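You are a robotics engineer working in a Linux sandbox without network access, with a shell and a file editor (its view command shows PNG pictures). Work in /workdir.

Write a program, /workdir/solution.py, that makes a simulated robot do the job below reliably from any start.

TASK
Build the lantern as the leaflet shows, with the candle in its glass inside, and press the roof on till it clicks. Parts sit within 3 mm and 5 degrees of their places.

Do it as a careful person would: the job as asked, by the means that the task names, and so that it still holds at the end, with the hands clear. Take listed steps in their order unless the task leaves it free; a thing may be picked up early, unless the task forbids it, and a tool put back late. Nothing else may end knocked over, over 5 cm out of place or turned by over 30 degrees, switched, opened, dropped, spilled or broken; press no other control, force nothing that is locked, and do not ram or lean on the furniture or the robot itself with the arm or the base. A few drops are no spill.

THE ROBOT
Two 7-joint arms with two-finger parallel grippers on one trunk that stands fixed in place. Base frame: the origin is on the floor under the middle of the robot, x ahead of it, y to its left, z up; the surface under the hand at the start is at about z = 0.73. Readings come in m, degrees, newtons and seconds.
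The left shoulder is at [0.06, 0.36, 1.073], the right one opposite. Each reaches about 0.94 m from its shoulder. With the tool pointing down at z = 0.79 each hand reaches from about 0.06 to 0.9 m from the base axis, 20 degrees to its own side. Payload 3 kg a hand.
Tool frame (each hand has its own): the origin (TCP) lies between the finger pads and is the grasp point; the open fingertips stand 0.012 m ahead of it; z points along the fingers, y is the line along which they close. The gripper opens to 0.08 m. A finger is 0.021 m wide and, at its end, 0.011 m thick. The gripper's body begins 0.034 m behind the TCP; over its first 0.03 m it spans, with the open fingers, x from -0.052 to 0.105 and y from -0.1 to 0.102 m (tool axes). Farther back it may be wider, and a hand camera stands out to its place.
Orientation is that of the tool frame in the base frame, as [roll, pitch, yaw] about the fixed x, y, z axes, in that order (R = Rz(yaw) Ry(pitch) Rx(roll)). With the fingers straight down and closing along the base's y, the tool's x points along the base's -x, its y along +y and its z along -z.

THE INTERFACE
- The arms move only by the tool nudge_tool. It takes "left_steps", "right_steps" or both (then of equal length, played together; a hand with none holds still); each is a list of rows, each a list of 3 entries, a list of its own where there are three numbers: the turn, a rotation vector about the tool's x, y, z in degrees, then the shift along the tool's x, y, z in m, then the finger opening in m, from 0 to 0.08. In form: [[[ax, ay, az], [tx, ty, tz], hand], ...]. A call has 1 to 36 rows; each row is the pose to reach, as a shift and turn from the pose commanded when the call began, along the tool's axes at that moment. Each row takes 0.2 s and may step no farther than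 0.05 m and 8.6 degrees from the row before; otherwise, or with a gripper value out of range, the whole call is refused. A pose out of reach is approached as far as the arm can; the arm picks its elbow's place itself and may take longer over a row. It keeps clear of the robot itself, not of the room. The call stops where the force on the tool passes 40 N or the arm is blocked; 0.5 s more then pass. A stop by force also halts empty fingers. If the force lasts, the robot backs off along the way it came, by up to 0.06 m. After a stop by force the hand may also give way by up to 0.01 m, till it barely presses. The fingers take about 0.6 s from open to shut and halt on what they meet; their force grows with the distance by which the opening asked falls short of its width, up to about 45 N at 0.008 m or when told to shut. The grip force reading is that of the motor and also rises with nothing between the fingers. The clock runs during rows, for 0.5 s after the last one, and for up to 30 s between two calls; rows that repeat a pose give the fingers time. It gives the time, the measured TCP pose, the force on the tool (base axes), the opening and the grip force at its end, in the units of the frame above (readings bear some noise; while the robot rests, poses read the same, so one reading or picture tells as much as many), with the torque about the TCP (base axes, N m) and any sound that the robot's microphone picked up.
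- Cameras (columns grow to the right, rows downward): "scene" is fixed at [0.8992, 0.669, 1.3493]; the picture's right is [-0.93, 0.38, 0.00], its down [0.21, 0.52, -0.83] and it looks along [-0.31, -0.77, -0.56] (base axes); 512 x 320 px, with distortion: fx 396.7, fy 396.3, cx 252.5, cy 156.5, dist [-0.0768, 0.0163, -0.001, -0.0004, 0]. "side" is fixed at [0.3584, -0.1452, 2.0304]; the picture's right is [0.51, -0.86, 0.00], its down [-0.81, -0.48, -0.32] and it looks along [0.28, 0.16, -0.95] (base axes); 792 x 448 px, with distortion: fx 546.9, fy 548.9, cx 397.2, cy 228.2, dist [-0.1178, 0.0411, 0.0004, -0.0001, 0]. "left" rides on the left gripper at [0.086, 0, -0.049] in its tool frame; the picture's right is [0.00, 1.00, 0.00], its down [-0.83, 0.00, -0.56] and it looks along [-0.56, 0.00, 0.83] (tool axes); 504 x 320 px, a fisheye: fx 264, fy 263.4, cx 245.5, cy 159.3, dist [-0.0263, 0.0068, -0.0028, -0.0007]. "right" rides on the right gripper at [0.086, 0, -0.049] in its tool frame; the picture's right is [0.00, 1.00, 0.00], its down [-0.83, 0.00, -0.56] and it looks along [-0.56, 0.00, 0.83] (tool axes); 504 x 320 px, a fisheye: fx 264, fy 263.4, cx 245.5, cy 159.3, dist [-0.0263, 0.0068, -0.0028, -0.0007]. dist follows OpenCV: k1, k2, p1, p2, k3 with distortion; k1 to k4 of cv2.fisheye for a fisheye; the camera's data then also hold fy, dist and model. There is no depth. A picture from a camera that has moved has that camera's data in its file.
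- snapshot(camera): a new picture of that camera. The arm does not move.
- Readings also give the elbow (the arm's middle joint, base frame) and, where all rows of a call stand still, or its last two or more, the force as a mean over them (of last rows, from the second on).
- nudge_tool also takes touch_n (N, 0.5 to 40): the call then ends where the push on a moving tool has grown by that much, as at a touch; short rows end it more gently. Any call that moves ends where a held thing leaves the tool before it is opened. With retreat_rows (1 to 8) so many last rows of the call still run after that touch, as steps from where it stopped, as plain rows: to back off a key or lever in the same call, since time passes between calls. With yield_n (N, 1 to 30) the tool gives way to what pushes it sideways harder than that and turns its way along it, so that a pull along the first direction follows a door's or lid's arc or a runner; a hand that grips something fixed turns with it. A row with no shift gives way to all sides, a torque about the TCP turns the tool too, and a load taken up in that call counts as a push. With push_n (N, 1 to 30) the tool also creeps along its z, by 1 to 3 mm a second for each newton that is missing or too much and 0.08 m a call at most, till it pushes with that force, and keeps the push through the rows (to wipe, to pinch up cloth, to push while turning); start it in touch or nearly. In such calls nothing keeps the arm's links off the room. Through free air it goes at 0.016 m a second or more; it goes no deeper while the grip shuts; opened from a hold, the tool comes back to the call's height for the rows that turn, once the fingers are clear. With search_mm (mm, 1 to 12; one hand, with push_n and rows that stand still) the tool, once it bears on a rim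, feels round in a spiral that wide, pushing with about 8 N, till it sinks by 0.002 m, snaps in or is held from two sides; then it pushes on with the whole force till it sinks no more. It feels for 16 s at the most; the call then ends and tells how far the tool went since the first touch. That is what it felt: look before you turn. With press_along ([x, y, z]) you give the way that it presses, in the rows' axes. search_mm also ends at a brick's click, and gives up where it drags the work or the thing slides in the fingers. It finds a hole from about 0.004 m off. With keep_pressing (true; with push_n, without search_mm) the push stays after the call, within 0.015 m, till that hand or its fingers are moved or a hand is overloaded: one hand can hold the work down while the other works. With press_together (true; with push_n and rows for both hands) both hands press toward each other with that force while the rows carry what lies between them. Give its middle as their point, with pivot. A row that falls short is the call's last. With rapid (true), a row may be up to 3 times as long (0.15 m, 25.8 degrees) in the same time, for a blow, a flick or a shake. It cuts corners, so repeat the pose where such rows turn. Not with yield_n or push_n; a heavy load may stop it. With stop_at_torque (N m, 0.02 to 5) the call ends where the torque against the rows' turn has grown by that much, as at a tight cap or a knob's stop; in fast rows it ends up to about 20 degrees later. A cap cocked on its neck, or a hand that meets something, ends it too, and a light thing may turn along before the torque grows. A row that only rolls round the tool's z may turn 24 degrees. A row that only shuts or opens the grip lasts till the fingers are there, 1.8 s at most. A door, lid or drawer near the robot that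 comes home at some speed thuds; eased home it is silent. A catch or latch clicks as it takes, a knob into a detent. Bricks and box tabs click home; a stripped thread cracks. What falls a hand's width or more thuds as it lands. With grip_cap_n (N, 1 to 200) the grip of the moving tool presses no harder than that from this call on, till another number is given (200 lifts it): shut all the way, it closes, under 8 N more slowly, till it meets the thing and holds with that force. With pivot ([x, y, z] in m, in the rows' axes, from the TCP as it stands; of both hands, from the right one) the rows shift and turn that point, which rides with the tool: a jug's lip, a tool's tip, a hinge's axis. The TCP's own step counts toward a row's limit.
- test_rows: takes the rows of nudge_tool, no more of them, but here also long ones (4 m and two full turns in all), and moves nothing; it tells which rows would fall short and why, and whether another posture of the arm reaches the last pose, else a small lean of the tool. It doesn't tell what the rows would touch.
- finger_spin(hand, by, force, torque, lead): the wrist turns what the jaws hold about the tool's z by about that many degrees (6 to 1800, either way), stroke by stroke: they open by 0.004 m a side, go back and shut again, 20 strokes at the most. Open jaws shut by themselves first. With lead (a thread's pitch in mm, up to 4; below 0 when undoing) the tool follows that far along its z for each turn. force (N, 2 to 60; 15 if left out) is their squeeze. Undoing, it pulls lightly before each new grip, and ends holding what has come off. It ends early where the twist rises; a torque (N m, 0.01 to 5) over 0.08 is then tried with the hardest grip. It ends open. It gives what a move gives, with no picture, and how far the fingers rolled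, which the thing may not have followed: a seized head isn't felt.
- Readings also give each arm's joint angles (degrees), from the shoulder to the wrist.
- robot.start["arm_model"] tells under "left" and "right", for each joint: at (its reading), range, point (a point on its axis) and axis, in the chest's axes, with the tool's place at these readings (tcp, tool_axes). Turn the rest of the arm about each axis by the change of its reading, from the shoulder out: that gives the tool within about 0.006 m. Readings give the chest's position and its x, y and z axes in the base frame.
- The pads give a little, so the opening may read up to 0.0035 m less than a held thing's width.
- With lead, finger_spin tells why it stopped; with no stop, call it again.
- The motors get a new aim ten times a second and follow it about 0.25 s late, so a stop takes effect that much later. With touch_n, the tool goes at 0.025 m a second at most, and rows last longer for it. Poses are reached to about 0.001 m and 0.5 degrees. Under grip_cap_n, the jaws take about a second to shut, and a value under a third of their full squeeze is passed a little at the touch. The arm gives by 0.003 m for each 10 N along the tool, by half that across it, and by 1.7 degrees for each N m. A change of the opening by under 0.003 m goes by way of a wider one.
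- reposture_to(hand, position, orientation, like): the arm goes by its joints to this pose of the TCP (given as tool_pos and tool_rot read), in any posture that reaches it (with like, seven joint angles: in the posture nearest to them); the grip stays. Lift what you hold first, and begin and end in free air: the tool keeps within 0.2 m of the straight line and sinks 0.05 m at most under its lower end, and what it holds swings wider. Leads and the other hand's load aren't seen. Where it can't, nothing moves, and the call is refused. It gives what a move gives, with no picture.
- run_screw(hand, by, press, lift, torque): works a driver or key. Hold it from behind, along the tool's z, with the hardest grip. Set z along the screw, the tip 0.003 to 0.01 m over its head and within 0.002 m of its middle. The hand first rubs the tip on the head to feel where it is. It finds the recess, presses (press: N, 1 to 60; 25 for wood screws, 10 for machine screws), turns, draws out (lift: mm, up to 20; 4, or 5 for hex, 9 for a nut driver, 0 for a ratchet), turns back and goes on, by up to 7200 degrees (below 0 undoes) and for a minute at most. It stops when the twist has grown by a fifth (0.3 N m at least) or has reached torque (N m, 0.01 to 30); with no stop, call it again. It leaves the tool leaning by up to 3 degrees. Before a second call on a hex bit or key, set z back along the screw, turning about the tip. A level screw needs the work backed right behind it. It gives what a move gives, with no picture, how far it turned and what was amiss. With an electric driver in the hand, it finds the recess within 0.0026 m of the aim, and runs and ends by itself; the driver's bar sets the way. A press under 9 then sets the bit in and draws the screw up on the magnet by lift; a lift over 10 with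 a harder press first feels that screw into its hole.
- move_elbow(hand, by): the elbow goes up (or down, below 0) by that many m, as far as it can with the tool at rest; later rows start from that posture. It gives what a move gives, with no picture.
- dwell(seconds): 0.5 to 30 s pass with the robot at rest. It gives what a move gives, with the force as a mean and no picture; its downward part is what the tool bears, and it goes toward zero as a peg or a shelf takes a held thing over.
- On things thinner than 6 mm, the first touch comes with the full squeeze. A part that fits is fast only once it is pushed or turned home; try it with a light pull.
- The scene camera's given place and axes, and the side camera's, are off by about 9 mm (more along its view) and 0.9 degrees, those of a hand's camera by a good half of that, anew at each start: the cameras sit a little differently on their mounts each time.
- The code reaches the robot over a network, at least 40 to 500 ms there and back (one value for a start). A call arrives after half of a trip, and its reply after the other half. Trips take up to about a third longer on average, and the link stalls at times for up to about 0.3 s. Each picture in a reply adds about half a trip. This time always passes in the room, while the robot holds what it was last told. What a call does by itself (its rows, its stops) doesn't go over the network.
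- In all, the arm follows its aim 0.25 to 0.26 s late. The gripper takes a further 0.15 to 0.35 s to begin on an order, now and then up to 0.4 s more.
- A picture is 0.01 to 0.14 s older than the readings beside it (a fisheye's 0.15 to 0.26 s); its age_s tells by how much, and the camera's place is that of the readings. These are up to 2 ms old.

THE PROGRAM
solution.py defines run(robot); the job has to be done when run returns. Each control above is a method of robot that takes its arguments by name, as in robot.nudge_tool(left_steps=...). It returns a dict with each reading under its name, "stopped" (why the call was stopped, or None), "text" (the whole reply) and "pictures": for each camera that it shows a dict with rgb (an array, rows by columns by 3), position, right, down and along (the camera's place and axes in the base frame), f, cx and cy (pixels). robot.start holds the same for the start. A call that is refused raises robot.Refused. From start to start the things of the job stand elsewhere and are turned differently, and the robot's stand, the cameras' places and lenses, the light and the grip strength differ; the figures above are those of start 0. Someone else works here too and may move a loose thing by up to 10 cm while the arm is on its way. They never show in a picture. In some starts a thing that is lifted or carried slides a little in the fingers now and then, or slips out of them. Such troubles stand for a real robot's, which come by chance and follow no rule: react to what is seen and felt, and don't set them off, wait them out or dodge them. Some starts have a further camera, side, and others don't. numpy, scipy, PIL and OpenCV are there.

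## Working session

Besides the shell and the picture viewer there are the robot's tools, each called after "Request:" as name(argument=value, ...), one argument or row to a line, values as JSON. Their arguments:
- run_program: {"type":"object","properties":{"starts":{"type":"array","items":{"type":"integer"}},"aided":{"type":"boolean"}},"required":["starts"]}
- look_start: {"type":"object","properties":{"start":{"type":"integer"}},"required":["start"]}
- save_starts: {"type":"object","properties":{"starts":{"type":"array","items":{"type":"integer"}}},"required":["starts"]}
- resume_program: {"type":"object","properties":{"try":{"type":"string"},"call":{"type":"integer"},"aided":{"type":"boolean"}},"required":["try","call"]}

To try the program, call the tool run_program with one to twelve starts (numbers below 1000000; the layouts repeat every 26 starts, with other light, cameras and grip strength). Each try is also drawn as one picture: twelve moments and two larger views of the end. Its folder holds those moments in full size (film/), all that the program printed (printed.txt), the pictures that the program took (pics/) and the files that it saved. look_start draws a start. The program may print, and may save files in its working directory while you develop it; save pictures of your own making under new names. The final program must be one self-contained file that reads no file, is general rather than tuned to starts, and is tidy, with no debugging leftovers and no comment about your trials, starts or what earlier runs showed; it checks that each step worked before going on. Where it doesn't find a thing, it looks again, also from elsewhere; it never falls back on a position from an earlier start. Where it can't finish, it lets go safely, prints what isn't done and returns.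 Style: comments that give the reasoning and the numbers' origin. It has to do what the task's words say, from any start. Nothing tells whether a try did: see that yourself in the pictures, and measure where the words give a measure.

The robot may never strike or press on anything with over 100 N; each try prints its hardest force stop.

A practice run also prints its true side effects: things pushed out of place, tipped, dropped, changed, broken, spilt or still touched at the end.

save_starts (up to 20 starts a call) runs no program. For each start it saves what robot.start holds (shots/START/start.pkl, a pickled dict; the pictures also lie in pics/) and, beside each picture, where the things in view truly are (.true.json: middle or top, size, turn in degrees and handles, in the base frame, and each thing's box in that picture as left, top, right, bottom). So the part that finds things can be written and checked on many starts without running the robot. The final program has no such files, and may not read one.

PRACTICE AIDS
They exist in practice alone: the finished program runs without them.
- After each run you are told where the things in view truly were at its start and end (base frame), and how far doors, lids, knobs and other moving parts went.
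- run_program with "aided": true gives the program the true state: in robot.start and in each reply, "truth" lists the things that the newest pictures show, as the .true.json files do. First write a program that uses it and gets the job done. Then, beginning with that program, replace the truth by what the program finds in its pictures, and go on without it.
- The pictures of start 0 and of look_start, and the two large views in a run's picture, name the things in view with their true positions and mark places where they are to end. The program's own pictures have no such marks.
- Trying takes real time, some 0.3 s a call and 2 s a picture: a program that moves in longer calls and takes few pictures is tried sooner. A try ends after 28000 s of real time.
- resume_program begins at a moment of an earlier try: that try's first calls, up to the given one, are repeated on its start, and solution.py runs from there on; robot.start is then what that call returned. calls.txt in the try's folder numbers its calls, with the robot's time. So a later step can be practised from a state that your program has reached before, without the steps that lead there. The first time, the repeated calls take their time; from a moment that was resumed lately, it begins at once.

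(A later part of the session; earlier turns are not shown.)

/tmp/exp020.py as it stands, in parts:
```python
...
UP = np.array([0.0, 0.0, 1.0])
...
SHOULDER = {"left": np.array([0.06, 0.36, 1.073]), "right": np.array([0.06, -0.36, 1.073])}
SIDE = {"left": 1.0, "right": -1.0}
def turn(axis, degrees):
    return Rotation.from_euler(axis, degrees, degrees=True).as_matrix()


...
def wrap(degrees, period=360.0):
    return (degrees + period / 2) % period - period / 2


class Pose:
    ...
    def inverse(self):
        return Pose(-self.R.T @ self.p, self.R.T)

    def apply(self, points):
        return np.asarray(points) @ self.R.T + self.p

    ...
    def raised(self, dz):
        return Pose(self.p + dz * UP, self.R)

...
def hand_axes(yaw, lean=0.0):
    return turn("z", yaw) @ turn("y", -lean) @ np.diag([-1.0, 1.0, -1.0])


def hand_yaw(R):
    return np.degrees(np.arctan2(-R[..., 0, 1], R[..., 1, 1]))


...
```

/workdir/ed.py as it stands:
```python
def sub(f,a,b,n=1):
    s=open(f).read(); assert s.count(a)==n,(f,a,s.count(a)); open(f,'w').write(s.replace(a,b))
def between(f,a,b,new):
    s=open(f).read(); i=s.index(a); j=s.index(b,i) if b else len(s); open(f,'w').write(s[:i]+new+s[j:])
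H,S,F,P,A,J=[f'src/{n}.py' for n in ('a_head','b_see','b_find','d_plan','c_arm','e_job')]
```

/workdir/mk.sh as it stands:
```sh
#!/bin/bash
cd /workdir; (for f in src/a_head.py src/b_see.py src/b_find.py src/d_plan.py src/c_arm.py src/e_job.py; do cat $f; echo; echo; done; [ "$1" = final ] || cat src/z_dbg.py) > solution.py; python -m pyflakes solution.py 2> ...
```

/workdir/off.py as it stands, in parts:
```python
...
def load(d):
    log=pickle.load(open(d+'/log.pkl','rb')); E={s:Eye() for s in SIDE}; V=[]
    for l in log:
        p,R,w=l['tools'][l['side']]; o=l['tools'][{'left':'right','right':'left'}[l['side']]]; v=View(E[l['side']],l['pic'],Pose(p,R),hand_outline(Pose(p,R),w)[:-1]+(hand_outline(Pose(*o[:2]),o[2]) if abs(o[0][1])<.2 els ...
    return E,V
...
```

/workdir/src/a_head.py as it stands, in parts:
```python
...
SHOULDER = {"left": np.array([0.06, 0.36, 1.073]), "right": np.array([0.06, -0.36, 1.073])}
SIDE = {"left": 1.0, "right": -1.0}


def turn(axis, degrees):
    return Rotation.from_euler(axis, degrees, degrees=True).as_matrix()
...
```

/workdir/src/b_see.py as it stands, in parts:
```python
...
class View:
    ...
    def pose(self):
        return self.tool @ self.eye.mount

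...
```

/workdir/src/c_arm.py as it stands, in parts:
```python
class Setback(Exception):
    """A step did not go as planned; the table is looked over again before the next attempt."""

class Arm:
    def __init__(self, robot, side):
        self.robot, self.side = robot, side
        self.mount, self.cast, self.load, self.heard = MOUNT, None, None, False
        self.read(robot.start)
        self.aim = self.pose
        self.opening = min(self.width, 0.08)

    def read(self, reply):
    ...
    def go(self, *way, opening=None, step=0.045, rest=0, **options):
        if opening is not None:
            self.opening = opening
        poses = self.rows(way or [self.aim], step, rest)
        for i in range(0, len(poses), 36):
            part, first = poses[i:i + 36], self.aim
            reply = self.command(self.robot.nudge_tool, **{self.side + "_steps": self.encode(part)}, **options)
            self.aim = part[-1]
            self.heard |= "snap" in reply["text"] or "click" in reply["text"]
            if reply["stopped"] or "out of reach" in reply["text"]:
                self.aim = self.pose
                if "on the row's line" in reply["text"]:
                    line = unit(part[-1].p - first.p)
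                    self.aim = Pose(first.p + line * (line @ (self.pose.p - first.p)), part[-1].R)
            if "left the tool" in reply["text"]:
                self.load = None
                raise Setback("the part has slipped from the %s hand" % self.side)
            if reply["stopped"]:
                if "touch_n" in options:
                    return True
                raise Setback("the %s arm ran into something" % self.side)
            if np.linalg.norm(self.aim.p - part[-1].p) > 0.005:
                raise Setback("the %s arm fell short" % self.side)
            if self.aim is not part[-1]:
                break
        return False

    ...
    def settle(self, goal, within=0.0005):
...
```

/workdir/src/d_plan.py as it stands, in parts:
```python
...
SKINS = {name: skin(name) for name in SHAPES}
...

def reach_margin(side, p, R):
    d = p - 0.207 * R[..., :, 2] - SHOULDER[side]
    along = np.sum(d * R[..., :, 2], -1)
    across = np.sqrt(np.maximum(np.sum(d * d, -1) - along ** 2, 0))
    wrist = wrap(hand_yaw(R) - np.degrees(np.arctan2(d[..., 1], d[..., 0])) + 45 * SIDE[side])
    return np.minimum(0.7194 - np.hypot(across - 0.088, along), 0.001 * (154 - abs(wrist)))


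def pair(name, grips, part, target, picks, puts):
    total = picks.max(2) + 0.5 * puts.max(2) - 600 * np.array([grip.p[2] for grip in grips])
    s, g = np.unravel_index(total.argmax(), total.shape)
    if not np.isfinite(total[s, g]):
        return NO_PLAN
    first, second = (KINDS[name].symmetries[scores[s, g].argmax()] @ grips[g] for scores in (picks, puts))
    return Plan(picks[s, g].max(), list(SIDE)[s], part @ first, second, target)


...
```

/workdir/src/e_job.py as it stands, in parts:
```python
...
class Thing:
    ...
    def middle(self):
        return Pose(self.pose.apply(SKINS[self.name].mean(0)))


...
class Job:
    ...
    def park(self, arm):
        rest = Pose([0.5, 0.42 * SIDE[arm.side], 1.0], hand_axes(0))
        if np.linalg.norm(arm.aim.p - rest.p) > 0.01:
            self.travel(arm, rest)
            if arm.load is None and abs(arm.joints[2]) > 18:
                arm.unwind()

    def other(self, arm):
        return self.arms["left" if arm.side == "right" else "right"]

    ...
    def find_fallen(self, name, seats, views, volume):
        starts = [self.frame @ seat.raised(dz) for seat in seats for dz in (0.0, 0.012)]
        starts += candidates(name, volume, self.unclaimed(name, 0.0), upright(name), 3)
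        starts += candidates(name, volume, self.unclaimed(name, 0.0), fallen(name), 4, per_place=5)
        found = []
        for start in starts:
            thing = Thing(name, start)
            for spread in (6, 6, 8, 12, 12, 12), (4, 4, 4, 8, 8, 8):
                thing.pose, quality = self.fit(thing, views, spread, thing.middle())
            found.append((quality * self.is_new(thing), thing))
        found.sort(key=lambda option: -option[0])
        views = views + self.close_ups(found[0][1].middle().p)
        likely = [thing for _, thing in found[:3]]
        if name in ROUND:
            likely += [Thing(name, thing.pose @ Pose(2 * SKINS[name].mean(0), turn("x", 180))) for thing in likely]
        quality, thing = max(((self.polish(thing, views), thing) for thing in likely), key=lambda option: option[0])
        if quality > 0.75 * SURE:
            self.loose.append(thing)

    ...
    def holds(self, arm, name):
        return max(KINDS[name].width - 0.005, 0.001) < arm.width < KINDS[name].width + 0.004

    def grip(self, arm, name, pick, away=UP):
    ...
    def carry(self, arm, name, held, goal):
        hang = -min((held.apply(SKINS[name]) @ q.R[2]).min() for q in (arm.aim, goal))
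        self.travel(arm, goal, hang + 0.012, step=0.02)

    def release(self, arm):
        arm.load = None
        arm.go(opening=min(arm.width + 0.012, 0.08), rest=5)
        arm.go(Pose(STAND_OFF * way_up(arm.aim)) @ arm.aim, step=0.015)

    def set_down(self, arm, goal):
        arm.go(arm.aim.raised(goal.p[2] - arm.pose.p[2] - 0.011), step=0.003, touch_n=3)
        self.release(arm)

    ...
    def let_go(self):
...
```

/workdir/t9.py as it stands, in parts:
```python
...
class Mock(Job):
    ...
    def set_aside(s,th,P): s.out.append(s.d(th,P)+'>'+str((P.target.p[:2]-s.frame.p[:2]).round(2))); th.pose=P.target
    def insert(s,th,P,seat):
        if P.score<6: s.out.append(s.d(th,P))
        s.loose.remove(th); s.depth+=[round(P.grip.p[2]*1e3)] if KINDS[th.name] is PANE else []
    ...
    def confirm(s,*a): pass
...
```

```bash
cd /workdir; sed -n 250,470p src/e_job.py; cat src/z_dbg.py src/z_tip.py src/z_drop.py
```

```text
        slack = self.grip(arm, thing.name, pick, away)
        self.loose.remove(thing)
        arm.load = thing.name, pick
        arm.go(Pose(0.022 * way_up(arm.aim)) @ arm.aim, step=0.008)
        return arm, Pose(slack) @ plan.grip.inverse()

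    def carry(self, arm, name, held, goal):
        hang = -min((held.apply(SKINS[name]) @ q.R[2]).min() for q in (arm.aim, goal))
        self.travel(arm, goal, hang + 0.012, step=0.02)

    def release(self, arm):
        arm.load = None
        arm.go(opening=min(arm.width + 0.012, 0.08), rest=5)
        arm.go(Pose(STAND_OFF * way_up(arm.aim)) @ arm.aim, step=0.015)

    def set_down(self, arm, goal):
        arm.go(arm.aim.raised(goal.p[2] - arm.pose.p[2] - 0.011), step=0.003, touch_n=3)
        self.release(arm)

    def set_aside(self, thing, plan):
        arm, held = self.fetch(thing, plan)
        goal = plan.target @ plan.grip
        self.carry(arm, thing.name, held, goal.raised(0.025))
        self.set_down(arm, goal)
        self.loose.append(Thing(thing.name, plan.target))
        if thing.pose.tilt > 45:
            self.survey(0)

    # Making room

    def free_spots(self, thing, radius):
        margin = cv2.distanceTransform(self.mat, cv2.DIST_L2, 5)[::5, ::5] * CELL
        spots = np.array([[XS[5 * i], YS[5 * j], MAT_Z] for i, j in np.argwhere(margin > radius + 0.008)]).reshape(-1, 3)
        return [Pose(spot) for spot in spots[self.room(self.things(thing)).distance(spots + 0.01 * UP) > radius + 0.014]]

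    def access(self, thing, others):
        return self.room(others).access(thing.name, thing.plumb())

    def clear_neighbour(self, thing, needed):
        for other in self.loose:
            rest, radius = [t for t in self.things(thing) if t is not other], KINDS[other.name].radius
            if other is not thing and KINDS[other.name] is not PANE and self.access(thing, rest) > needed:
                gap = max(0.12, np.linalg.norm(other.pose.p - thing.pose.p) + 0.03)
                spots = [spot for spot in self.free_spots(other, radius) if np.linalg.norm(spot.p - thing.pose.p) > gap]
                room = self.room(self.things(other))
                plan = room.detour(other.name, other.plumb(), spots, lambda spot: min(room.access(other.name, spot), 12))
                if plan.score > -8:
                    self.set_aside(other, plan)
                    return True
        return False

    def plan_slide(self, shift):
        frame, grips = Pose(shift) @ self.frame, KINDS["frame"].grips
        i, j = np.rint((frame.apply(squared((KINDS["frame"].radius, 0.0)))[:, :2] - [XS[0], YS[0]]) / CELL).astype(int).T
        if (np.linalg.norm(self.shifted + shift) > 0.045 or not self.mat[i, j].all()
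                or self.room(self.fixtures + self.loose).distance(frame.apply(SKINS["frame"])).min() < 0.012):
            return NO_PLAN
        room, plans = self.room(self.things()[1:]), []
        for post in squared((0.039, 0.0)):
            start = self.frame @ Pose(post)
            scores = np.minimum(room.rate("frame", start, grips), room.rate("frame", Pose(shift) @ start, grips))
            plans.append(pair("frame", grips, start, Pose(shift), scores, scores))
        return best_of(*plans)

    def shift_frame(self, thing, needed):
        others, best = self.fixtures + [other for other in self.loose if other is not thing], NO_PLAN
        for shift in np.vstack([circle(radius, 0.0, 12) for radius in (0.015, 0.03, 0.042)]):
            gain = self.access(thing, [Thing(part.name, Pose(shift) @ part.pose) for part in self.lantern()] + others)
            if gain > needed:
                plan = self.plan_slide(shift)
                best = best_of(best, plan._replace(score=gain - 100 * np.linalg.norm(shift) + 0.2 * plan.score))
        return self.slide_frame(best)

    def slide_frame(self, plan):
        if plan is NO_PLAN:
            return False
        arm = self.take(plan.side)
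        self.travel(arm, plan.pick.raised(STAND_OFF), opening=KINDS["frame"].opening)
        self.grip(arm, "frame", plan.pick)
        arm.go(plan.target @ arm.aim, step=0.003, rest=1)
        self.release(arm)
        self.frame, self.shifted = plan.target @ self.frame, self.shifted + plan.target.p
        self.check_frame([arm.look()])
        return True

    # Building

    def line_up(self, arm, name, held, plan, aim):
        views = self.look_both(arm)
        if not self.holds(arm, name):
            raise Setback("the %s has left the fingers" % LABELS[name])
        across = unit(np.cross(arm.pose.R[:, 1], UP))
        axes = Pose(arm.pose.p, np.column_stack([across, np.cross(UP, across), UP]))
        thing, roll = Thing(name, arm.pose @ held), 3 if name == "roof" else 0.3
        pose, quality = self.fit(thing, views, (0.5, 0.4, 5, 0.3, 3 if name == "roof" else 0.7, roll), axes)
        for spread in (3, 0.5, 8, 0.4, 6, roll), (1.5, 0.5, 2, 0.4, 2, roll):
            thing.pose, better = self.fit(thing, views, spread, axes)
        if better > quality + 0.06:
            pose, quality = thing.pose, better
        if quality < LIKELY:
            raise Setback("the %s is not seen in the fingers" % LABELS[name])
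        self.check_frame(views, [Thing(name, pose)])
        held, target = arm.pose.inverse() @ pose, self.frame @ aim
        if name in ROUND:
            goal = target @ plan.grip
            return held, Pose(goal.p + (target.p - (goal @ held).p) * [1, 1, 0], goal.R)
        return held, target @ held.inverse()

    def insert(self, thing, plan, seat):
        name, kind = thing.name, KINDS[thing.name]
        aim = seat.raised(kind.drop)
        arm, held = self.fetch(thing, plan)
        arm.heard = False
        hover, entry = POST_TOP + 0.03 - aim.p[2], kind.entry - aim.p[2]
        self.carry(arm, name, held, (self.frame @ aim @ plan.grip).raised(hover))
        for offset in (0.0, 0.0, 0.0015, -0.0015):
            held, goal = self.line_up(arm, name, held, plan, aim)
            goal = Pose(offset * (self.frame @ seat).R[:, 0]) @ goal
            if not arm.go(goal.raised(entry), step=0.015, rest=1, touch_n=5):
                arm.settle(goal.raised(entry))
                arm.go(arm.aim.raised(-entry - (0.0 if kind.drop else 0.004)), step=0.004, rest=1, touch_n=5)
            short = arm.pose.p[2] - goal.p[2]
            if name == "roof" and not arm.heard and short < 0.004:
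                arm.go(arm.aim.raised(-0.012), step=0.002, touch_n=25)
            if arm.heard if name == "roof" else short < 0.012:
                return self.release(arm)
            arm.go(arm.aim.at_height(goal.p[2] + hover), step=0.015)
        raise Setback("the %s does not go in" % LABELS[name])

    def seated(self, pose, name, seat):
        offsets = [(self.frame @ seat).inverse() @ pose @ symmetry for symmetry in KINDS[name].symmetries]
        return any(np.linalg.norm(offset.apply(0.02 * UP) - 0.02 * UP) < 0.003 and offset.tilt < 5 for offset in offsets)

    def confirm(self, arm, name, seat):
        arm.go(arm.aim.at_height(max(arm.aim.p[2], MAT_Z + 0.16)))
        views = self.look_both(arm)
        self.check_frame(views, [Thing(name, self.frame @ seat)])
        pose, quality = self.fit(Thing(name, self.frame @ seat), views, (1.5, 1.5, 3, 2, 2, 2))
        if quality < LIKELY or not self.seated(pose, name, seat):
            raise Setback("the %s does not seem to sit in its place" % LABELS[name])

    def best_detour(self, thing, seat):
        name, radius, room = thing.name, KINDS[thing.name].radius, self.room(self.things(thing))
        plan = room.detour(name, thing.plumb(), self.free_spots(thing, radius),
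                           lambda spot: room.direct(name, spot, self.frame @ seat).score)
        if name in ROUND and thing.pose.tilt > 45 and plan.score < 3:
            lying = Pose([-0.03, 0.0, radius], turn("y", 90))
            rests = [spot @ spin @ lying for spot in self.free_spots(thing, 0.05)[::7] for spin in spins(90)]
            plan = best_of(plan, room.detour(name, thing.pose, rests,
                                             lambda rest: room.rate(name, rest, [grasp(0.037, lean) for lean in (-60, 60)]).max()))
        return plan

    def add_part(self, name, seat):
        if KINDS[name] is PANE and self.shifted.any():
            self.slide_frame(self.plan_slide(-self.shifted))
        for _ in range(5):
            choice = [thing for thing in self.loose if thing.name == name]
            if not choice:
                raise Setback("the %s is not to be seen" % LABELS[name])
            for thing in choice:
                if self.seated(thing.pose, name, seat) and (name != "roof" or any(arm.heard for arm in self.arms.values())):
                    return self.loose.remove(thing)
            thing, direct = max(((thing, self.room(self.things(thing)).direct(name, thing.plumb(), self.frame @ seat))
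                                 for thing in choice), key=lambda option: option[1].score)
            plan = direct
            if plan.score < 8 and KINDS[name] is not PANE:
                plan = best_of(direct, self.best_detour(thing, seat))
            needed = max(self.access(thing, self.things(thing)), 0) + 3
            if plan.score < -1 and needed < 7 and (self.clear_neighbour(thing, needed) or self.shift_frame(thing, needed)):
                continue
            if plan is NO_PLAN:
                raise Setback("no hand can get at the " + LABELS[name])
            if plan is direct:
                self.insert(thing, plan, seat)
                return self.confirm(self.arms[plan.side], name, seat)
            self.set_aside(thing, plan)
        raise Setback("the %s could not be brought within reach" % LABELS[name])

    def let_go(self):
        for arm in self.arms.values():
            if arm.load and self.holds(arm, arm.load[0]):
                _, pick = arm.load
                self.park(self.other(arm))
                self.travel(arm, pick.raised(0.035), hang=0.1, step=0.02)
                arm.settle(pick.raised(0.035))
                self.set_down(arm, pick)
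            elif arm.opening == 0.0:
                self.release(arm)

    def build(self):
        setbacks, known = 0, False
        while len(self.built) < len(STEPS) and setbacks < 8:
            try:
                if not known:
                    self.let_go()
                    self.survey(setbacks)
                    known = True
                self.add_part(*STEPS[len(self.built)])
                self.built.append(STEPS[len(self.built)])
                setbacks = 0
            except Setback as reason:
                print("Looking again:", reason)
                setbacks, known = setbacks + 1, False

    def stand_down(self):
        for _ in range(3):
            try:
                self.let_go()
                for arm in self.arms.values():
                    self.park(arm)
                return
            except Setback as reason:
                print("While standing down:", reason)


def run(robot):
    job = Job(robot)
    job.build()
    job.stand_down()
    missing = [LABELS[name] for name, _ in STEPS[len(job.built):]]
    print("Not in place: " + ", ".join(missing) if missing else "The lantern is built and its roof has clicked on.")


import pickle, time, traceback
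np.set_printoptions(suppress=True, linewidth=200, precision=1)
_T = open('trace.txt', 'w'); _PICS = []; _SEEN = {}; _STATE = dict(truth=[], t=0, n=0, job=None)
def _log(*a): print(*a, file=_T, flush=True)
def _fmt(t): return f"{t['name'].split()[-1]}{np.round(np.array(t['centre'])*1e3).astype(int).tolist()}y{t.get('yaw',0):.0f}t{t.get('tilt',0):.0f}".replace(' ', '')
def _new(r):
    if r.get('truth'): _STATE['truth'] = r['truth']
    new = [n for n in map(_fmt, r.get('truth', [])) if n not in _SEEN]
    for n in new: _SEEN[n] = 1
    return ' '.join(new)
def _ps(p): return f"{np.round(p.p*1e3, 1).tolist()}y{p.yaw:.1f}t{p.tilt:.1f}".replace(' ', '')
class _Spy:
    def __init__(s, robot): s.r = robot; s.start = robot.start; _log(_new(robot.start))
    def __getattr__(s, k): return getattr(s.r, k)
    def nudge_tool(s, **k):
        r = s.r.nudge_tool(**k); side = 'left' if 'left_steps' in k else 'right'; _STATE['t'] = r['t']; _STATE['n'] += 1
        extra = [l for l in r['text'].split('\n') if not l.startswith(('left_', 'right_', 'chest', 't:', 'stops so far')) and 'allow a turn' not in l]
        _log('     ', _STATE['n'], side[0], r['t'], np.array(r[side+'_tool_pos'])*1e3, 'F', r[side+'_contact_force'], 'w', r[side+'_grip_width'], r[side+'_grasp_force'], 'J', np.round(r[side+'_joint angles']).astype(int).tolist(), 'E', np.round(np.array(r[side+'_elbow'])*1e3).astype(int).tolist(), extra or '', _new(r))
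        for l in extra:
            if 'as was asked' not in l and 'snap' not in l and 'hardest press' not in l: print('  !', _STATE['n'], l[:110])
        return r
    def reposture_to(s, **k):
        r = s.r.reposture_to(**k); _STATE['n'] += 2; print('  unwind', _STATE['n'], k['hand'], np.round(k['like']), np.round(r[k['hand']+'_joint angles']), np.round(np.array(r[k['hand']+'_tool_pos'])*1e3)); return r
    def test_rows(s, **k):
        r = s.r.test_rows(**k); _STATE['n'] += 1; _log('    test', r['text'][:300].replace('\n', '|')); return r
    def snapshot(s, camera):
        r = s.r.snapshot(camera=camera); _STATE['n'] += 1; J = _STATE['job']
        _PICS.append(dict(tag=str(_STATE['n']), side=camera, pic=dict(r['pictures'][camera]), truth=r.get('truth'), tools={k: (b.pose.p.copy(), b.pose.R.copy(), b.width) for k, b in J.arms.items()}))
        _log('    shot', len(_PICS)-1, camera, _new(r)); return r
_fit0 = fit
def fit(name, start, views, others, spread, axes=None, eyes=()):
    t = time.process_time(); pose, q = _fit0(name, start, views, others, spread, axes, eyes); err = ''
    n = 'pane' if name in ('red', 'green') else name; h = dict(glass=.02, candle=.0305, roof=.031, pane=.0445, frame=.051)[n]
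    L = [np.array(t['centre']) for t in _STATE['truth'] if t['name'].endswith(n)]
    if L: err = 'err ' + str(min((pose.apply([0, 0, h])-c for c in L), key=np.linalg.norm)*1e3)
    _log('   fit', name, len(views), spread, _ps(start), '->', _ps(pose), f'q{q:.2f}', err, f'{time.process_time()-t:.1f}s'); return pose, q
def _wrap(name):
    f = getattr(Job, name)
    def g(self, *a, **k):
        d = [(x.name+_ps(x.pose) if isinstance(x, Thing) else f"{x.side} s{x.score:.1f} pick y{hand_yaw(x.pick.R):.0f} l{180-x.pick.tilt:.0f} put y{hand_yaw(x.target.R@x.grip.R):.0f} {_ps(x.target)}" if isinstance(x, Plan) and x.side else x if isinstance(x, (str, int)) else '') for x in a]
        _log('==', name, _STATE['t'], *d)
        if name in ('set_aside', 'slide_frame'): print('  >', _STATE['n'], name, *d)
        try: return f(self, *a, **k)
        except Setback as e:
            if name in ('add_part', 'survey'): _log('SETBACK', e); print('  @', _STATE['n'], end=' ')
            raise
    setattr(Job, name, g)
for _n in ('survey', 'add_part', 'insert', 'set_aside', 'slide_frame', 'line_up', 'release', 'let_go', 'grip'): _wrap(_n)
_init0 = Job.__init__
def _init(self, robot): _STATE['job'] = self; _init0(self, robot)
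Job.__init__ = _init
_run0 = run
def run(robot):
    try: _run0(_Spy(robot))
    except Exception: print(traceback.format_exc()[-700:])
    finally:
        J = _STATE['job']; pickle.dump(_PICS, open('log.pkl', 'wb'))
        pickle.dump(({s: a.mount.__dict__ for s, a in J.arms.items()}, (J.frame or Pose()).__dict__), open('cal.pkl', 'wb'))
        print('t', _STATE['t'], 'cpu', round(time.process_time()))
_carry2 = Job.carry
def _c2(self, arm, name, held, goal):
    if name in _TIP:
        _TIP.remove(name); rng = np.random.default_rng(int(arm.robot.start['pictures']['scene']['rgb'].sum()) + len(_TIP) + _SEED)
        room = self.room(self.things()); sp = hand_spheres(0.07); P = arm.aim.p
        for _ in range(3000):
            q = Pose([P[0] + rng.uniform(-.05, .05), P[1] + rng.uniform(-.05, .05), MAT_Z + _H[name]], hand_axes(rng.uniform(-180, 180), -_LEAN[name]))
            c = q.apply(sp[:, :3]); pts = (q @ held).apply(SKINS[name]); ij = np.rint((pts.mean(0)[:2] - [XS[0], YS[0]]) / CELL).astype(int)
            if min(reach_margin(arm.side, q.p + h * UP, q.R) for h in (0, .12)) > 0.02 and (np.minimum(room.distance(c), c[:, 2] - MAT_Z) - sp[:, 3]).min() > 0.006 and room.distance(pts).min() > 0.015 and self.mat[ij[0] - 10, ij[1]]: break
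        else: return _carry2(self, arm, name, held, goal)
        _carry2(self, arm, name, held, q)
        arm.go(opening=0.07, rest=3); arm.load = None
        arm.go(arm.aim.raised(0.08))
        raise Setback('tipped')
    return _carry2(self, arm, name, held, goal)
Job.carry = _c2
_H, _LEAN = dict(glass=0.05, candle=0.05, roof=0.1), dict(glass=72, candle=55, roof=70)
class _Stop(BaseException): pass
_add3 = Job.add_part
def _a3(self, name, seat):
    if len(self.built) == _UPTO: print('enough'); raise _Stop
    return _add3(self, name, seat)
Job.add_part = _a3
_run3 = run
def run(robot):
    try: _run3(robot)
    except _Stop: pass

_DROP = dict(at=None, rng=None, todo=[])
_nudge1 = _Spy.nudge_tool
def _nudge(s, **k):
    if _DROP['rng'] is None: _DROP['rng'] = np.random.default_rng(int(s.start['pictures']['scene']['rgb'].sum()) + _SEED)
    if _DROP['at'] is None: return _nudge1(s, **k)
    key = 'left_steps' if 'left_steps' in k else 'right_steps'; rows = k[key]; n = max(1, int(len(rows) * _DROP['at']) - 2); _DROP['at'] = None
    rows = [[a, b, c if i < n else 0.07] for i, (a, b, c) in enumerate(rows)][:n + 5]
    r = dict(_nudge1(s, **{key: rows})); print('  DROP', _STATE['n'], n)
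    r['stopped'] = 'x'; r['text'] += ' the held thing left the tool'; return r
_Spy.nudge_tool = _nudge
_carry1 = Job.carry
def _carry(self, arm, name, held, goal):
    if name in _DROP['todo']: _DROP['todo'].remove(name); _DROP['at'] = _DROP['rng'].uniform(*_RANGE)
    return _carry1(self, arm, name, held, goal)
Job.carry = _carry
```

```bash
cd /workdir; ls runs | tail -20; cut -c1-260 runs/026_start3/trace.txt | sed -n 50,130p
```

```text
024_start1
024_start16
024_start17
024_start19
024_start2
024_start21
024_start3
024_start33
025_start0
025_start10
025_start12
025_start22
025_start3
025_start5
026_start0
026_start10
026_start12
026_start22
026_start3
026_start5
      47 l 70.7 [656.    8.7 916.3] F [0.4, 0.6, 0.9] w 0.0801 0.1 J [16, 36, 17, 92, -12, 54, -13] E [293, 268, 1284]  
    shot 14 left 
      49 l 73.3 [685.6  16.6 916. ] F [-0.2, 0.4, 0.1] w 0.0801 0.0 J [10, 41, 24, 85, -19, 58, -61] E [315, 280, 1260]  
      50 l 74.6 [685.5  16.6 916.2] F [0.4, -1.4, 0.0] w 0.0801 0.0 J [10, 41, 24, 85, -19, 58, -61] E [315, 280, 1260]  
    shot 15 left 
   fit frame 16 (8, 8, 0.1, 0.01, 0.01, 5) [679.0,-20.0,739.0]y0.0t0.0 -> [679.9,-19.9,739.0]y-0.0t0.0 q0.96 err [-0.1  0.1  0. ] 6.4s
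   fit glass 16 (4, 4, 4, 6, 6, 6) [592.0,-158.0,739.0]y0.0t0.0 -> [591.3,-158.2,738.6]y0.8t0.7 q0.77 err [-0.5 -0.1 -0.4] 1.9s
   fit glass 16 (3, 3, 3, 6, 6, 4) [591.3,-158.2,738.6]y0.8t0.7 -> [591.3,-158.2,738.6]y1.0t0.7 q0.77 err [-0.5 -0.1 -0.4] 2.1s
   fit glass 16 (2, 2, 0.1, 0.01, 0.01, 2) [591.7,-157.9,739.0]y1.0t0.0 -> [591.7,-157.7,739.0]y1.2t0.0 q0.76 err [-0.3  0.3 -0. ] 1.7s
   fit candle 16 (4, 4, 4, 6, 6, 6) [793.0,-92.0,739.0]y0.0t0.0 -> [793.6,-92.6,739.0]y-0.1t0.5 q0.97 err [-0.3  0.1 -0.5] 0.6s
   fit candle 16 (3, 3, 3, 6, 6, 4) [793.6,-92.6,739.0]y-0.1t0.5 -> [793.6,-92.7,739.0]y-0.2t0.5 q0.97 err [-0.2  0.1 -0.5] 0.7s
   fit candle 16 (2, 2, 0.1, 0.01, 0.01, 2) [793.8,-93.0,739.0]y-0.2t0.0 -> [793.8,-93.0,739.0]y-0.2t0.0 q0.97 err [-0.2  0.  -0.5] 0.8s
   fit red 16 (4, 4, 4, 6, 6, 6) [715.0,268.0,739.0]y0.0t0.0 -> [715.2,265.5,739.1]y0.1t1.8 q0.79 err [-0.  -0.2  0.6] 0.8s
   fit red 16 (3, 3, 3, 6, 6, 4) [715.2,265.5,739.1]y0.1t1.8 -> [715.2,264.8,739.2]y0.1t2.2 q0.80 err [-0.1 -0.5  0.6] 0.9s
   fit red 16 (2, 2, 0.1, 2, 0.01, 2) [714.8,267.6,739.0]y0.1t0.0 -> [715.0,266.4,739.0]y0.2t1.1 q0.78 err [-0.   0.3  0.5] 0.8s
   fit red 16 (4, 4, 4, 6, 6, 6) [715.0,217.0,739.0]y0.0t0.0 -> [715.7,216.0,738.5]y0.4t1.5 q0.74 err [-0.  -0.1 -0. ] 0.8s
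   fit red 16 (3, 3, 3, 6, 6, 4) [715.7,216.0,738.5]y0.4t1.5 -> [715.7,215.8,738.5]y0.5t1.6 q0.75 err [-0.1 -0.2 -0. ] 0.9s
   fit red 16 (2, 2, 0.1, 2, 0.01, 2) [714.5,217.4,739.0]y0.5t0.0 -> [714.7,216.2,739.0]y0.2t1.1 q0.75 err [-0.3  0.1  0.5] 0.9s
   fit green 16 (4, 4, 4, 6, 6, 6) [718.0,169.0,739.0]y0.0t0.0 -> [715.9,166.4,738.5]y0.8t1.3 q0.73 err [ 0.2  0.1 -0. ] 0.9s
   fit green 16 (3, 3, 3, 6, 6, 4) [715.9,166.4,738.5]y0.8t1.3 -> [714.9,165.2,738.8]y0.7t1.9 q0.76 err [-0.1 -0.3  0.3] 1.0s
   fit green 16 (2, 2, 0.1, 2, 0.01, 2) [714.9,167.6,739.0]y0.7t0.0 -> [715.0,165.9,739.0]y0.5t1.6 q0.78 err [0.  0.1 0.5] 1.1s
   fit green 16 (4, 4, 4, 6, 6, 6) [712.0,118.0,739.0]y0.0t0.0 -> [714.6,114.9,738.7]y0.4t2.2 q0.95 err [-0.1 -0.3  0.2] 1.1s
   fit green 16 (3, 3, 3, 6, 6, 4) [714.6,114.9,738.7]y0.4t2.2 -> [714.6,114.9,738.7]y0.4t2.3 q0.95 err [-0.1 -0.4  0.2] 1.1s
   fit green 16 (2, 2, 0.1, 2, 0.01, 2) [715.0,117.7,739.0]y0.4t0.0 -> [715.0,115.5,739.0]y0.3t1.8 q0.94 err [ 0.  -0.1  0.5] 1.1s
   fit roof 16 (4, 4, 4, 6, 6, 6) [727.0,-251.0,739.0]y-15.0t0.0 -> [727.7,-257.8,738.8]y-21.5t0.2 q0.93 err [-0.4  0.3 -0.2] 2.8s
   fit roof 16 (3, 3, 3, 6, 6, 4) [727.7,-257.8,738.8]y-21.5t0.2 -> [727.7,-257.8,738.7]y-21.6t0.2 q0.93 err [-0.4  0.3 -0.3] 3.0s
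   fit roof 16 (2, 2, 0.1, 0.01, 0.01, 2) [727.5,-257.7,739.0]y-21.6t0.0 -> [727.6,-257.7,739.0]y-21.6t0.0 q0.93 err [-0.4  0.3 -0. ] 2.9s
== add_part 74.6 glass 
== insert 74.6 glass[591.7,-157.7,739.0]y1.2t0.0 left s14.9 pick y11 l0 put y-0 [679.9,-19.9,770.0]y-0.0t0.0 
      52 l 109.4 [ 591.3 -158.6  827.2] F [0.0, -0.2, 1.3] w 0.0578 0.0 J [40, 52, 5, 76, -5, 52, 58] E [282, 162, 1205]  
      53 l 110.7 [ 591.2 -158.6  827.2] F [-0.3, 0.4, -0.2] w 0.0578 0.1 J [40, 52, 5, 76, -5, 52, 58] E [282, 162, 1205]  
    shot 16 left 
   fit glass 1 (3, 3, 0.1, 0.01, 0.01, 3) [591.7,-157.7,739.0]y1.2t0.0 -> [591.8,-158.0,739.0]y1.4t0.0 q0.67 err [-0.2  0.  -0. ] 0.1s
== grip 110.7  glass  
      55 l 112.8 [ 590.9 -158.1  802. ] F [0.3, 0.6, -0.3] w 0.0578 0.0 J [41, 55, 5, 75, -5, 51, 58] E [283, 158, 1190]  
      56 l 113.8 [ 592.  -158.3  803.1] F [-0.2, -0.7, -0.1] w 0.0578 0.1 J [40, 55, 5, 75, -5, 51, 58] E [283, 158, 1190]  
      57 l 115.7 [ 592.3 -158.9  776.6] F [-1.0, 0.5, -0.1] w 0.0578 0.1 J [41, 58, 5, 73, -5, 49, 58] E [290, 149, 1173]  
      58 l 116.8 [ 591.9 -158.   777.4] F [0.2, -0.1, 0.0] w 0.0578 0.0 J [41, 57, 5, 74, -5, 49, 58] E [288, 152, 1174]  
      59 l 118.8 [ 591.7 -158.   777.2] F [0.2, 0.3, 0.5] w 0.0429 24.4 J [41, 57, 5, 74, -5, 49, 58] E [288, 152, 1174]  
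      60 l 120.1 [ 591.3 -157.5  799.2] F [-0.1, -0.1, -0.3] w 0.0429 25.1 J [41, 55, 5, 75, -5, 50, 58] E [288, 158, 1189]  glass[592,-157,781]y-54t0
      61 l 125.0 [ 559.7 -122.3  910.1] F [0.1, 0.1, -0.3] w 0.043 23.3 J [48, 66, 8, 38, -31, 108, -38] E [266, 112, 1125] ['left hand out of reach, approached as far as the arm can: row 21 (row 21: the arm would meet the other arm; short by 0.008 m and 7.0 d
SETBACK the left arm fell short
== let_go 125.0
      62 l 126.3 [ 559.1 -121.9  946.7] F [0.4, 0.4, -0.2] w 0.043 23.6 J [49, 66, 8, 33, -31, 112, -40] E [263, 110, 1127] ['left hand out of reach, approached as far as the arm can: row 3 (row 3: the arm would meet the other arm; short by 0.015 m and 0.0 deg
== let_go 126.3
      63 l 127.2 [ 559.1 -122.1  947.5] F [-0.6, 0.0, -0.3] w 0.043 23.6 J [49, 66, 7, 33, -31, 112, -40] E [263, 110, 1127] ['left hand out of reach, approached as far as the arm can: row 1 (row 1: the arm would meet the other arm; short by 0.015 m and 0.0 de
== let_go 127.2
      64 l 128.0 [ 559.1 -122.1  947.4] F [-1.6, 0.0, 0.2] w 0.043 23.9 J [49, 66, 7, 33, -31, 112, -40] E [263, 110, 1127] ['left hand out of reach, approached as far as the arm can: row 1 (row 1: the arm would meet the other arm; short by 0.014 m and 0.0 deg
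== let_go 128.0
      65 l 128.9 [ 559.1 -122.1  947.4] F [0.3, 0.5, -0.9] w 0.043 23.6 J [49, 66, 7, 33, -31, 112, -40] E [263, 110, 1127] ['left hand out of reach, approached as far as the arm can: row 1 (row 1: the arm would meet the other arm; short by 0.014 m and 0.0 deg
== let_go 128.9
      66 l 129.7 [ 559.1 -122.1  947.4] F [0.7, -0.1, 0.2] w 0.043 23.5 J [49, 66, 7, 33, -31, 112, -40] E [263, 110, 1127] ['left hand out of reach, approached as far as the arm can: row 1 (row 1: the arm would meet the other arm; short by 0.014 m and 0.0 deg
== let_go 129.7
      67 l 130.6 [ 559.1 -122.1  947.4] F [0.3, 0.3, -0.4] w 0.043 23.2 J [49, 66, 7, 33, -31, 112, -40] E [263, 110, 1127] ['left hand out of reach, approached as far as the arm can: row 1 (row 1: the arm would meet the other arm; short by 0.014 m and 0.0 deg
== let_go 130.6
      68 l 131.4 [ 559.1 -122.1  947.4] F [0.6, 0.8, 0.0] w 0.043 23.5 J [49, 66, 7, 33, -31, 112, -40] E [263, 110, 1127] ['left hand out of reach, approached as far as the arm can: row 1 (row 1: the arm would meet the other arm; short by 0.014 m and 0.0 degr
== let_go 131.4
      69 l 132.3 [ 559.1 -122.1  947.4] F [-0.1, 0.2, 0.0] w 0.043 23.0 J [49, 66, 7, 33, -31, 112, -40] E [263, 110, 1127] ['left hand out of reach, approached as far as the arm can: row 1 (row 1: the arm would meet the other arm; short by 0.014 m and 0.0 deg
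== let_go 132.3
      70 l 133.1 [ 559.1 -122.1  947.4] F [-0.2, -0.7, -0.4] w 0.043 23.2 J [49, 66, 7, 33, -31, 112, -40] E [263, 110, 1127] ['left hand out of reach, approached as far as the arm can: row 1 (row 1: the arm would meet the other arm; short by 0.014 m and 0.0 d
== let_go 133.1
      71 l 134.0 [ 559.1 -122.1  947.4] F [0.4, 0.9, -0.2] w 0.043 24.0 J [49, 66, 7, 33, -31, 112, -40] E [263, 110, 1127] ['left hand out of reach, approached as far as the arm can: row 1 (row 1: the arm would meet the other arm; short by 0.014 m and 0.0 deg
```

View /workdir/start0/pics/000_side.png

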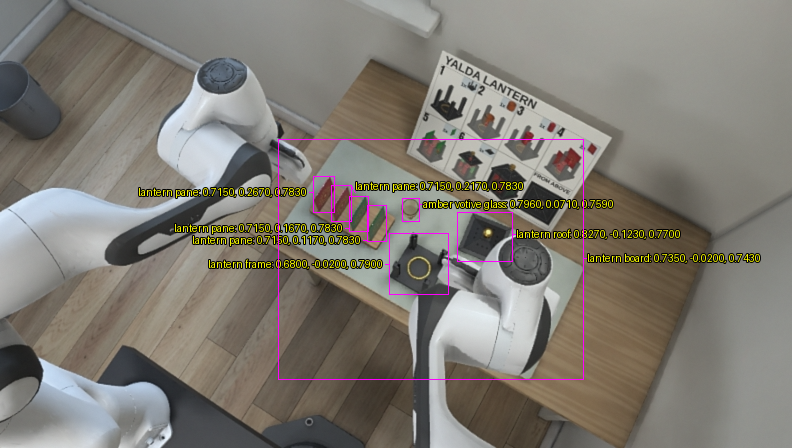

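```bash
cd /workdir; cat t9.py; cat jt.py; grep -E '^==|SETBACK' runs/026_start0/trace.txt | cut -c1-200 | grep -v -E 'grip|release|let_go'; echo; grep -E '^==|SETBACK' runs/026_start12/trace.txt | cut -c1-200 | grep -v -E 'grip|release|let_go' | head -20
```

```text
exec(open('off.py').read()+open('src/c_arm.py').read()+open('src/e_job.py').read())
import json
class Mock(Job):
    def __init__(s,start,rng):
        T={}
        for f in glob.glob(f'shots/{start}/pics/*.true.json'):
            j=json.load(open(f)); j=j if isinstance(j,list) else j.get('things',j)
            for t in j: T[t['name'].split()[-1]]=t
        F=Pose([*T['frame']['centre'][:2],MAT_Z]); s.frame=F; s.shifted=np.zeros(3); s.built=[]; s.blocked=[]; s.out=[]; s.rear=F.p[0]+.21
        s.loose=[Thing(n,Pose([*T[n]['centre'][:2],MAT_Z],turn('z',T[n]['yaw']*(n=='roof')))) for n in('glass','candle','roof')]
        s.loose+=[Thing('red' if k>1 else 'green',Pose(F.p+[.035,.137+.05*k,0])) for k in range(4)]
        X,Y=XS[:,None]-F.p[0],YS-F.p[1]
        s.mat=((abs(X-.055)<.155)&(abs(Y)<.35)).astype(np.uint8); s.fixtures=[Thing('rack',F@Pose([.035,.212,0]))]; s.arms=dict(left=0,right=0)
        if rng:
            th=s.loose[rng.integers(3)]; others=s.things(th)
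            while 1:
                a=rng.uniform(0,7); q=Pose(th.pose.p+rng.uniform(.04,.1)*np.array([np.cos(a),np.sin(a),0]),th.pose.R); pts=q.apply(SKINS[th.name]); l=pts-F.p
                if s.room(others).distance(pts).min()>.012 and abs(q.p[0]-F.p[0]-.055)<.14 and abs(q.p[1]-F.p[1])<.33 and not((abs(l[:,0]-.035)<.06)&(abs(l[:,1]-.215)<.113)).any() and np.linalg.norm(q.p-F.p)>.07: break
            th.pose=q; s.out.append(f"[{th.name}{(q.p[:2]-F.p[:2]).round(2)}]")
    def d(s,th,P):
        sp=hand_spheres(KINDS[th.name].opening); c=(s.room(s.things(th)).distance(P.pick.apply(sp[:,:3]))-sp[:,3]).min()
        return f"{th.name[:2]}:{P.side[0]}{P.score:.0f}/l{180-P.pick.tilt:.0f}c{min(c*1e3,99):.0f}"
    def set_aside(s,th,P): s.out.append(s.d(th,P)+'>'+str((P.target.p[:2]-s.frame.p[:2]).round(2))); th.pose=P.target
    def insert(s,th,P,seat):
        if P.score<6: s.out.append(s.d(th,P))
        s.loose.remove(th); s.depth+=[round(P.grip.p[2]*1e3)] if KINDS[th.name] is PANE else []
    def slide_frame(s,P):
        if P is NO_PLAN: return False
        shift=P.target.p; s.out.append('slide'+str((shift[:2]*1e3).round())); s.frame=Pose(shift)@s.frame; s.shifted=s.shifted+shift; return True
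    def confirm(s,*a): pass
    def go(s):
        s.depth=[]
        for st in STEPS:
            try: s.add_part(*st)
            except Setback as e: s.out.append('FAIL '+str(e)); break
            s.built.append(st)
for k in eval(sys.argv[1]):
    t0=time.time(); m=Mock(k%26,np.random.default_rng(k) if k>25 else None); m.go()
    if len(m.out)>(k>25) or len(sys.argv)>2: print(k,k%26,' '.join(m.out),m.depth if k<26 else '',round(time.time()-t0),flush=True)
import sys,re,glob,numpy as np
for d in sorted(glob.glob(f'runs/{sys.argv[1]}_*')):
    for side in 'lr':
        R=[(int(m[1]),[float(x) for x in m[2].split()],eval(m[3]),eval(m[4])) for m in re.finditer(r'^ +(\d+) '+side+r' [\d.]+ \[([^\]]*)\].*? J (\[.*?\]) E (\[.*?\])',open(d+'/trace.txt').read(),re.M)]
        J=np.array([r[2] for r in R]);E=np.array([r[3] for r in R])
        print(d[5:],side,'j1',J[:,0].min(),J[:,0].max(),'j3',J[:,2].min(),J[:,2].max(),'j5',J[:,4].min(),J[:,4].max(),'|Ey|',abs(E[:,1]).min(),abs(E[:,1]).max(),'Ez',E[:,2].min(),
          'park j1/j3',[(r[2][0],r[2][2]) for r in R if abs(abs(r[1][1])-420)<4 and abs(r[1][2]-1000)<4][::3] if len(sys.argv)>2 else '')
== survey 0 0
== add_part 77.3 glass 
== insert 77.3 glass[795.8,70.9,739.0]y-1.0t0.0 left s10.0 pick y-11 l0 put y-0 [679.9,-20.1,770.0]y-0.1t0.0 
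== line_up 129.6  glass  left s10.0 pick y-11 l0 put y-0 [679.9,-20.1,770.0]y-0.1t0.0 
== add_part 160.4 candle 
== insert 160.4 candle[610.7,-235.8,739.0]y0.8t0.0 right s15.0 pick y1 l0 put y-0 [680.0,-20.0,761.5]y-0.0t0.0 
SETBACK tipped
== survey 196.6 1
== add_part 279.9 candle 
== set_aside 279.9 candle[597.7,-261.2,757.9]y-15.0t91.9 right s4.2 pick y22 l3 put y-0 [625.0,-275.0,756.0]y0.0t90.0
== survey 339.4 0
== set_aside 422.5 candle[624.8,-272.7,757.2]y-100.9t90.7 right s4.3 pick y0 l1 put y-0 [625.0,-275.0,756.0]y0.0t90.0
== survey 489.1 0
== set_aside 572.6 candle[624.8,-274.2,756.3]y-144.9t90.2 right s4.4 pick y-0 l0 put y-0 [625.0,-275.0,756.0]y0.0t90.0
== survey 637.0 0
== set_aside 720.0 candle[624.1,-275.0,756.5]y-99.0t90.6 right s4.4 pick y0 l1 put y-0 [625.0,-275.0,756.0]y0.0t90.0
== survey 777.9 0
== set_aside 863.5 candle[625.5,-276.3,756.8]y90.4t90.3 right s3.2 pick y180 l30 put y-25 [625.0,-275.0,739.0]y0.0t0.0
== survey 929.5 0
SETBACK the candle could not be brought within reach
== survey 966.3 2
== add_part 1021.9 candle 
== insert 1021.9 candle[623.9,-274.8,739.0]y-0.5t0.0 right s15.0 pick y-0 l0 put y-0 [679.9,-20.1,761.5]y-0.1t0.0 
== line_up 1065.3  candle  right s15.0 pick y-0 l0 put y-0 [679.9,-20.1,761.5]y-0.1t0.0 

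== survey 0 0
== add_part 79.5 glass 
== insert 79.5 glass[694.7,-131.0,738.9]y1.7t0.0 right s13.7 pick y87 l0 put y-0 [680.1,-20.0,770.0]y-0.0t0.0 
SETBACK tipped
== survey 144.2 1
== add_part 231.1 glass 
== set_aside 231.1 glass[659.8,-139.1,760.9]y156.2t89.5 right s7.9 pick y90 l30 put y-60 [655.0,-140.0,739.0]y0.0t0.0
== survey 288.8 0
== insert 327.6 glass[655.0,-140.7,739.0]y-0.3t0.0 right s14.3 pick y70 l0 put y-0 [680.0,-20.2,770.0]y-0.0t0.0 
== line_up 373.5  glass  right s14.3 pick y70 l0 put y-0 [680.0,-20.2,770.0]y-0.0t0.0 
== add_part 407.9 candle 
== insert 407.9 candle[801.1,-89.2,739.0]y-0.7t0.0 right s13.3 pick y9 l0 put y-0 [679.9,-20.1,761.5]y-0.0t0.0 
SETBACK tipped
== survey 433.1 1
== add_part 520.8 candle 
== set_aside 520.8 candle[778.2,-92.0,755.2]y-134.8t88.2 right s3.6 pick y99 l2 put y-0 [670.0,-200.0,756.0]y180.0t90.0
== survey 584.4 0
== set_aside 670.6 candle[671.5,-200.0,755.9]y-101.8t89.4 left s4.6 pick y-0 l29 put y165 [670.0,-200.0,739.0]y0.0t0.0
SETBACK the left arm fell short
== survey 749.5 2
```

```bash
cd /workdir; cp -r src old/src_026; python - <<'E'
from ed import *
sub(H,'SIDE = {"left": 1.0, "right": -1.0}\n','SIDE = {"left": 1.0, "right": -1.0}\nPARK = {side: np.array([0.38, 0.42 * sign, 1.0]) for side, sign in SIDE.items()}\nOTHER = {"left": "right", "right": "left"}\n')
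between(P,'def reach_margin','def pair','''def reach_margin(side, p, R):
    wrist = p - 0.207 * R[..., :, 2]
    d = wrist - SHOULDER[side]
    along = np.sum(d * R[..., :, 2], -1)
    across = np.sqrt(np.maximum(np.sum(d * d, -1) - along ** 2, 0))
    roll = wrap(hand_yaw(R) - np.degrees(np.arctan2(d[..., 1], d[..., 0])) + 45 * SIDE[side])
    gap = np.linalg.norm((wrist - PARK[OTHER[side]])[..., :2], axis=-1)
    return np.min([0.7194 - np.hypot(across - 0.088, along), 0.001 * (154 - abs(roll)), gap - 0.28], axis=0)


''')
sub(A,'class Arm:','class OutOfReach(Setback):\n    """An arm could not get to where it was sent."""\n\n\nclass Arm:')
sub(A,'raise Setback("the %s arm fell short"','raise OutOfReach("the %s arm fell short"')
sub(J,'rest = Pose([0.5, 0.42 * SIDE[arm.side], 1.0], hand_axes(0))','rest = Pose(PARK[arm.side], hand_axes(0))')
sub(J,'self.arms["left" if arm.side == "right" else "right"]','self.arms[OTHER[arm.side]]')
sub(J,'self.pose.apply(SKINS[self.name].mean(0))','self.pose.apply(SKINS[self.name][:, 2].mean() * UP)')
sub(J,'Pose(2 * SKINS[name].mean(0), turn("x", 180))','Pose(2 * SKINS[name][:, 2].mean() * UP, turn("x", 180))')
sub(J,'''        arm.load = thing.name, pick
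''','''        held = Pose(slack) @ plan.grip.inverse()
        arm.load = thing.name, held, pick
''')
sub(J,'return arm, Pose(slack) @ plan.grip.inverse()','return arm, held')
sub(J,'and plan.score < 3:','and plan.score < 0:')
sub(J,'''            if plan is direct:
                self.insert(thing, plan, seat)
                return self.confirm(self.arms[plan.side], name, seat)
            self.set_aside(thing, plan)
''','''            try:
                if plan is direct:
                    self.insert(thing, plan, seat)
                    return self.confirm(self.arms[plan.side], name, seat)
                self.set_aside(thing, plan)
            except OutOfReach:
                self.blocked.append(plan.pick if thing in self.loose else plan.target @ plan.grip)
                raise
''')
between(J,'    def let_go','    def build','''    def let_go(self, take_back=True):
        for arm in self.arms.values():
            if arm.load and self.holds(arm, arm.load[0]):
                name, held, pick = arm.load
                if take_back:
                    self.park(self.other(arm))
                    self.carry(arm, name, held, pick.raised(0.035))
                    arm.settle(pick.raised(0.035))
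                self.set_down(arm, pick)
            elif arm.opening == 0.0:
                self.release(arm)

''')
sub(J,'''        for _ in range(3):
            try:
                self.let_go()
''','''        for take_back in (True, True, False, False):
            try:
                self.let_go(take_back)
''')
E
./mk.sh; python - <<'E'
import glob,json,numpy as np
Z={}
for f in glob.glob('/workdir/shots/*/pics/*.true.json'):
    j=json.load(open(f)); j=j if isinstance(j,list) else j.get('things',j)
    for t in j: Z.setdefault(t['name'],[]).append(t['centre'])
for k,v in Z.items(): v=np.array(v); print(k,len(v),v.min(0),v.max(0))
E
(python t9.py "range(0,13)" v & python t9.py "range(13,26)" v; wait) 2>&1 | sort -n | cut -c1-200
```

```text
1136 solution.py
amber votive glass 104 [ 0.588 -0.382  0.756] [0.85  0.182 0.759]
striped votive candle 104 [ 0.592 -0.358  0.77 ] [0.865 0.045 0.77 ]
lantern pane 416 [0.715 0.067 0.783] [0.815 0.367 0.783]
lantern roof 104 [ 0.722 -0.344  0.77 ] [0.879 0.003 0.77 ]
lantern frame 104 [ 0.68 -0.07  0.79] [0.78 0.08 0.79]
lantern board 88 [ 0.735 -0.07   0.743] [0.785 0.08  0.743]
lantern leaflet 4 [ 1.032 -0.034  0.863] [ 1.032 -0.034  0.863]
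0 0  [79, 71, 79, 79] 3
1 1 slide[-42.   0.] ca:l6/l25c13>[ 0.12 -0.11] slide[42. -0.] [79, 71, 79, 79] 31
2 2 gl:r7/l15c12>[ 0.13 -0.06] [79, 71, 79, 79] 12
3 3  [79, 71, 79, 79] 4
4 4  [79, 79, 79, 79] 2
5 5  [79, 71, 79, 79] 3
6 6 gl:r6/l20c12>[ 0.13 -0.02] [79, 71, 79, 79] 17
7 7  [79, 71, 79, 79] 4
8 8 ca:r7/l30c19>[ 0.11 -0.07] [79, 71, 79, 79] 13
9 9 gl:r6/l30c17>[ 0.13 -0.05] [79, 71, 79, 79] 13
10 10  [79, 71, 79, 79] 4
11 11 ca:r10/l10c15>[ 0.13 -0.07] [79, 71, 79, 79] 10
12 12  [79, 71, 79, 79] 3
13 13  [79, 71, 79, 79] 4
14 14  [79, 71, 79, 79] 4
15 15  [79, 71, 79, 79] 5
16 16 slide[-15. -26.] slide[15. 26.] [79, 71, 79, 79] 25
17 17  [79, 71, 79, 79] 3
18 18 gl:l10/l15c14>[-0.06  0.17] ca:r11/l0c13>[-0.06 -0.13] [79, 79, 79, 79] 19
19 19  [79, 79, 79, 79] 2
20 20  [79, 71, 79, 79] 2
21 21 gl:r4/l0c3 [79, 71, 79, 79] 37
22 22  [79, 79, 79, 79] 4
23 23 gl:r7/l25c19>[-0.01 -0.12] [79, 71, 79, 79] 20
24 24 gl:r5/l25c13>[ 0.08 -0.13] [79, 71, 79, 79] 31
25 25  [79, 71, 79, 79] 4
```

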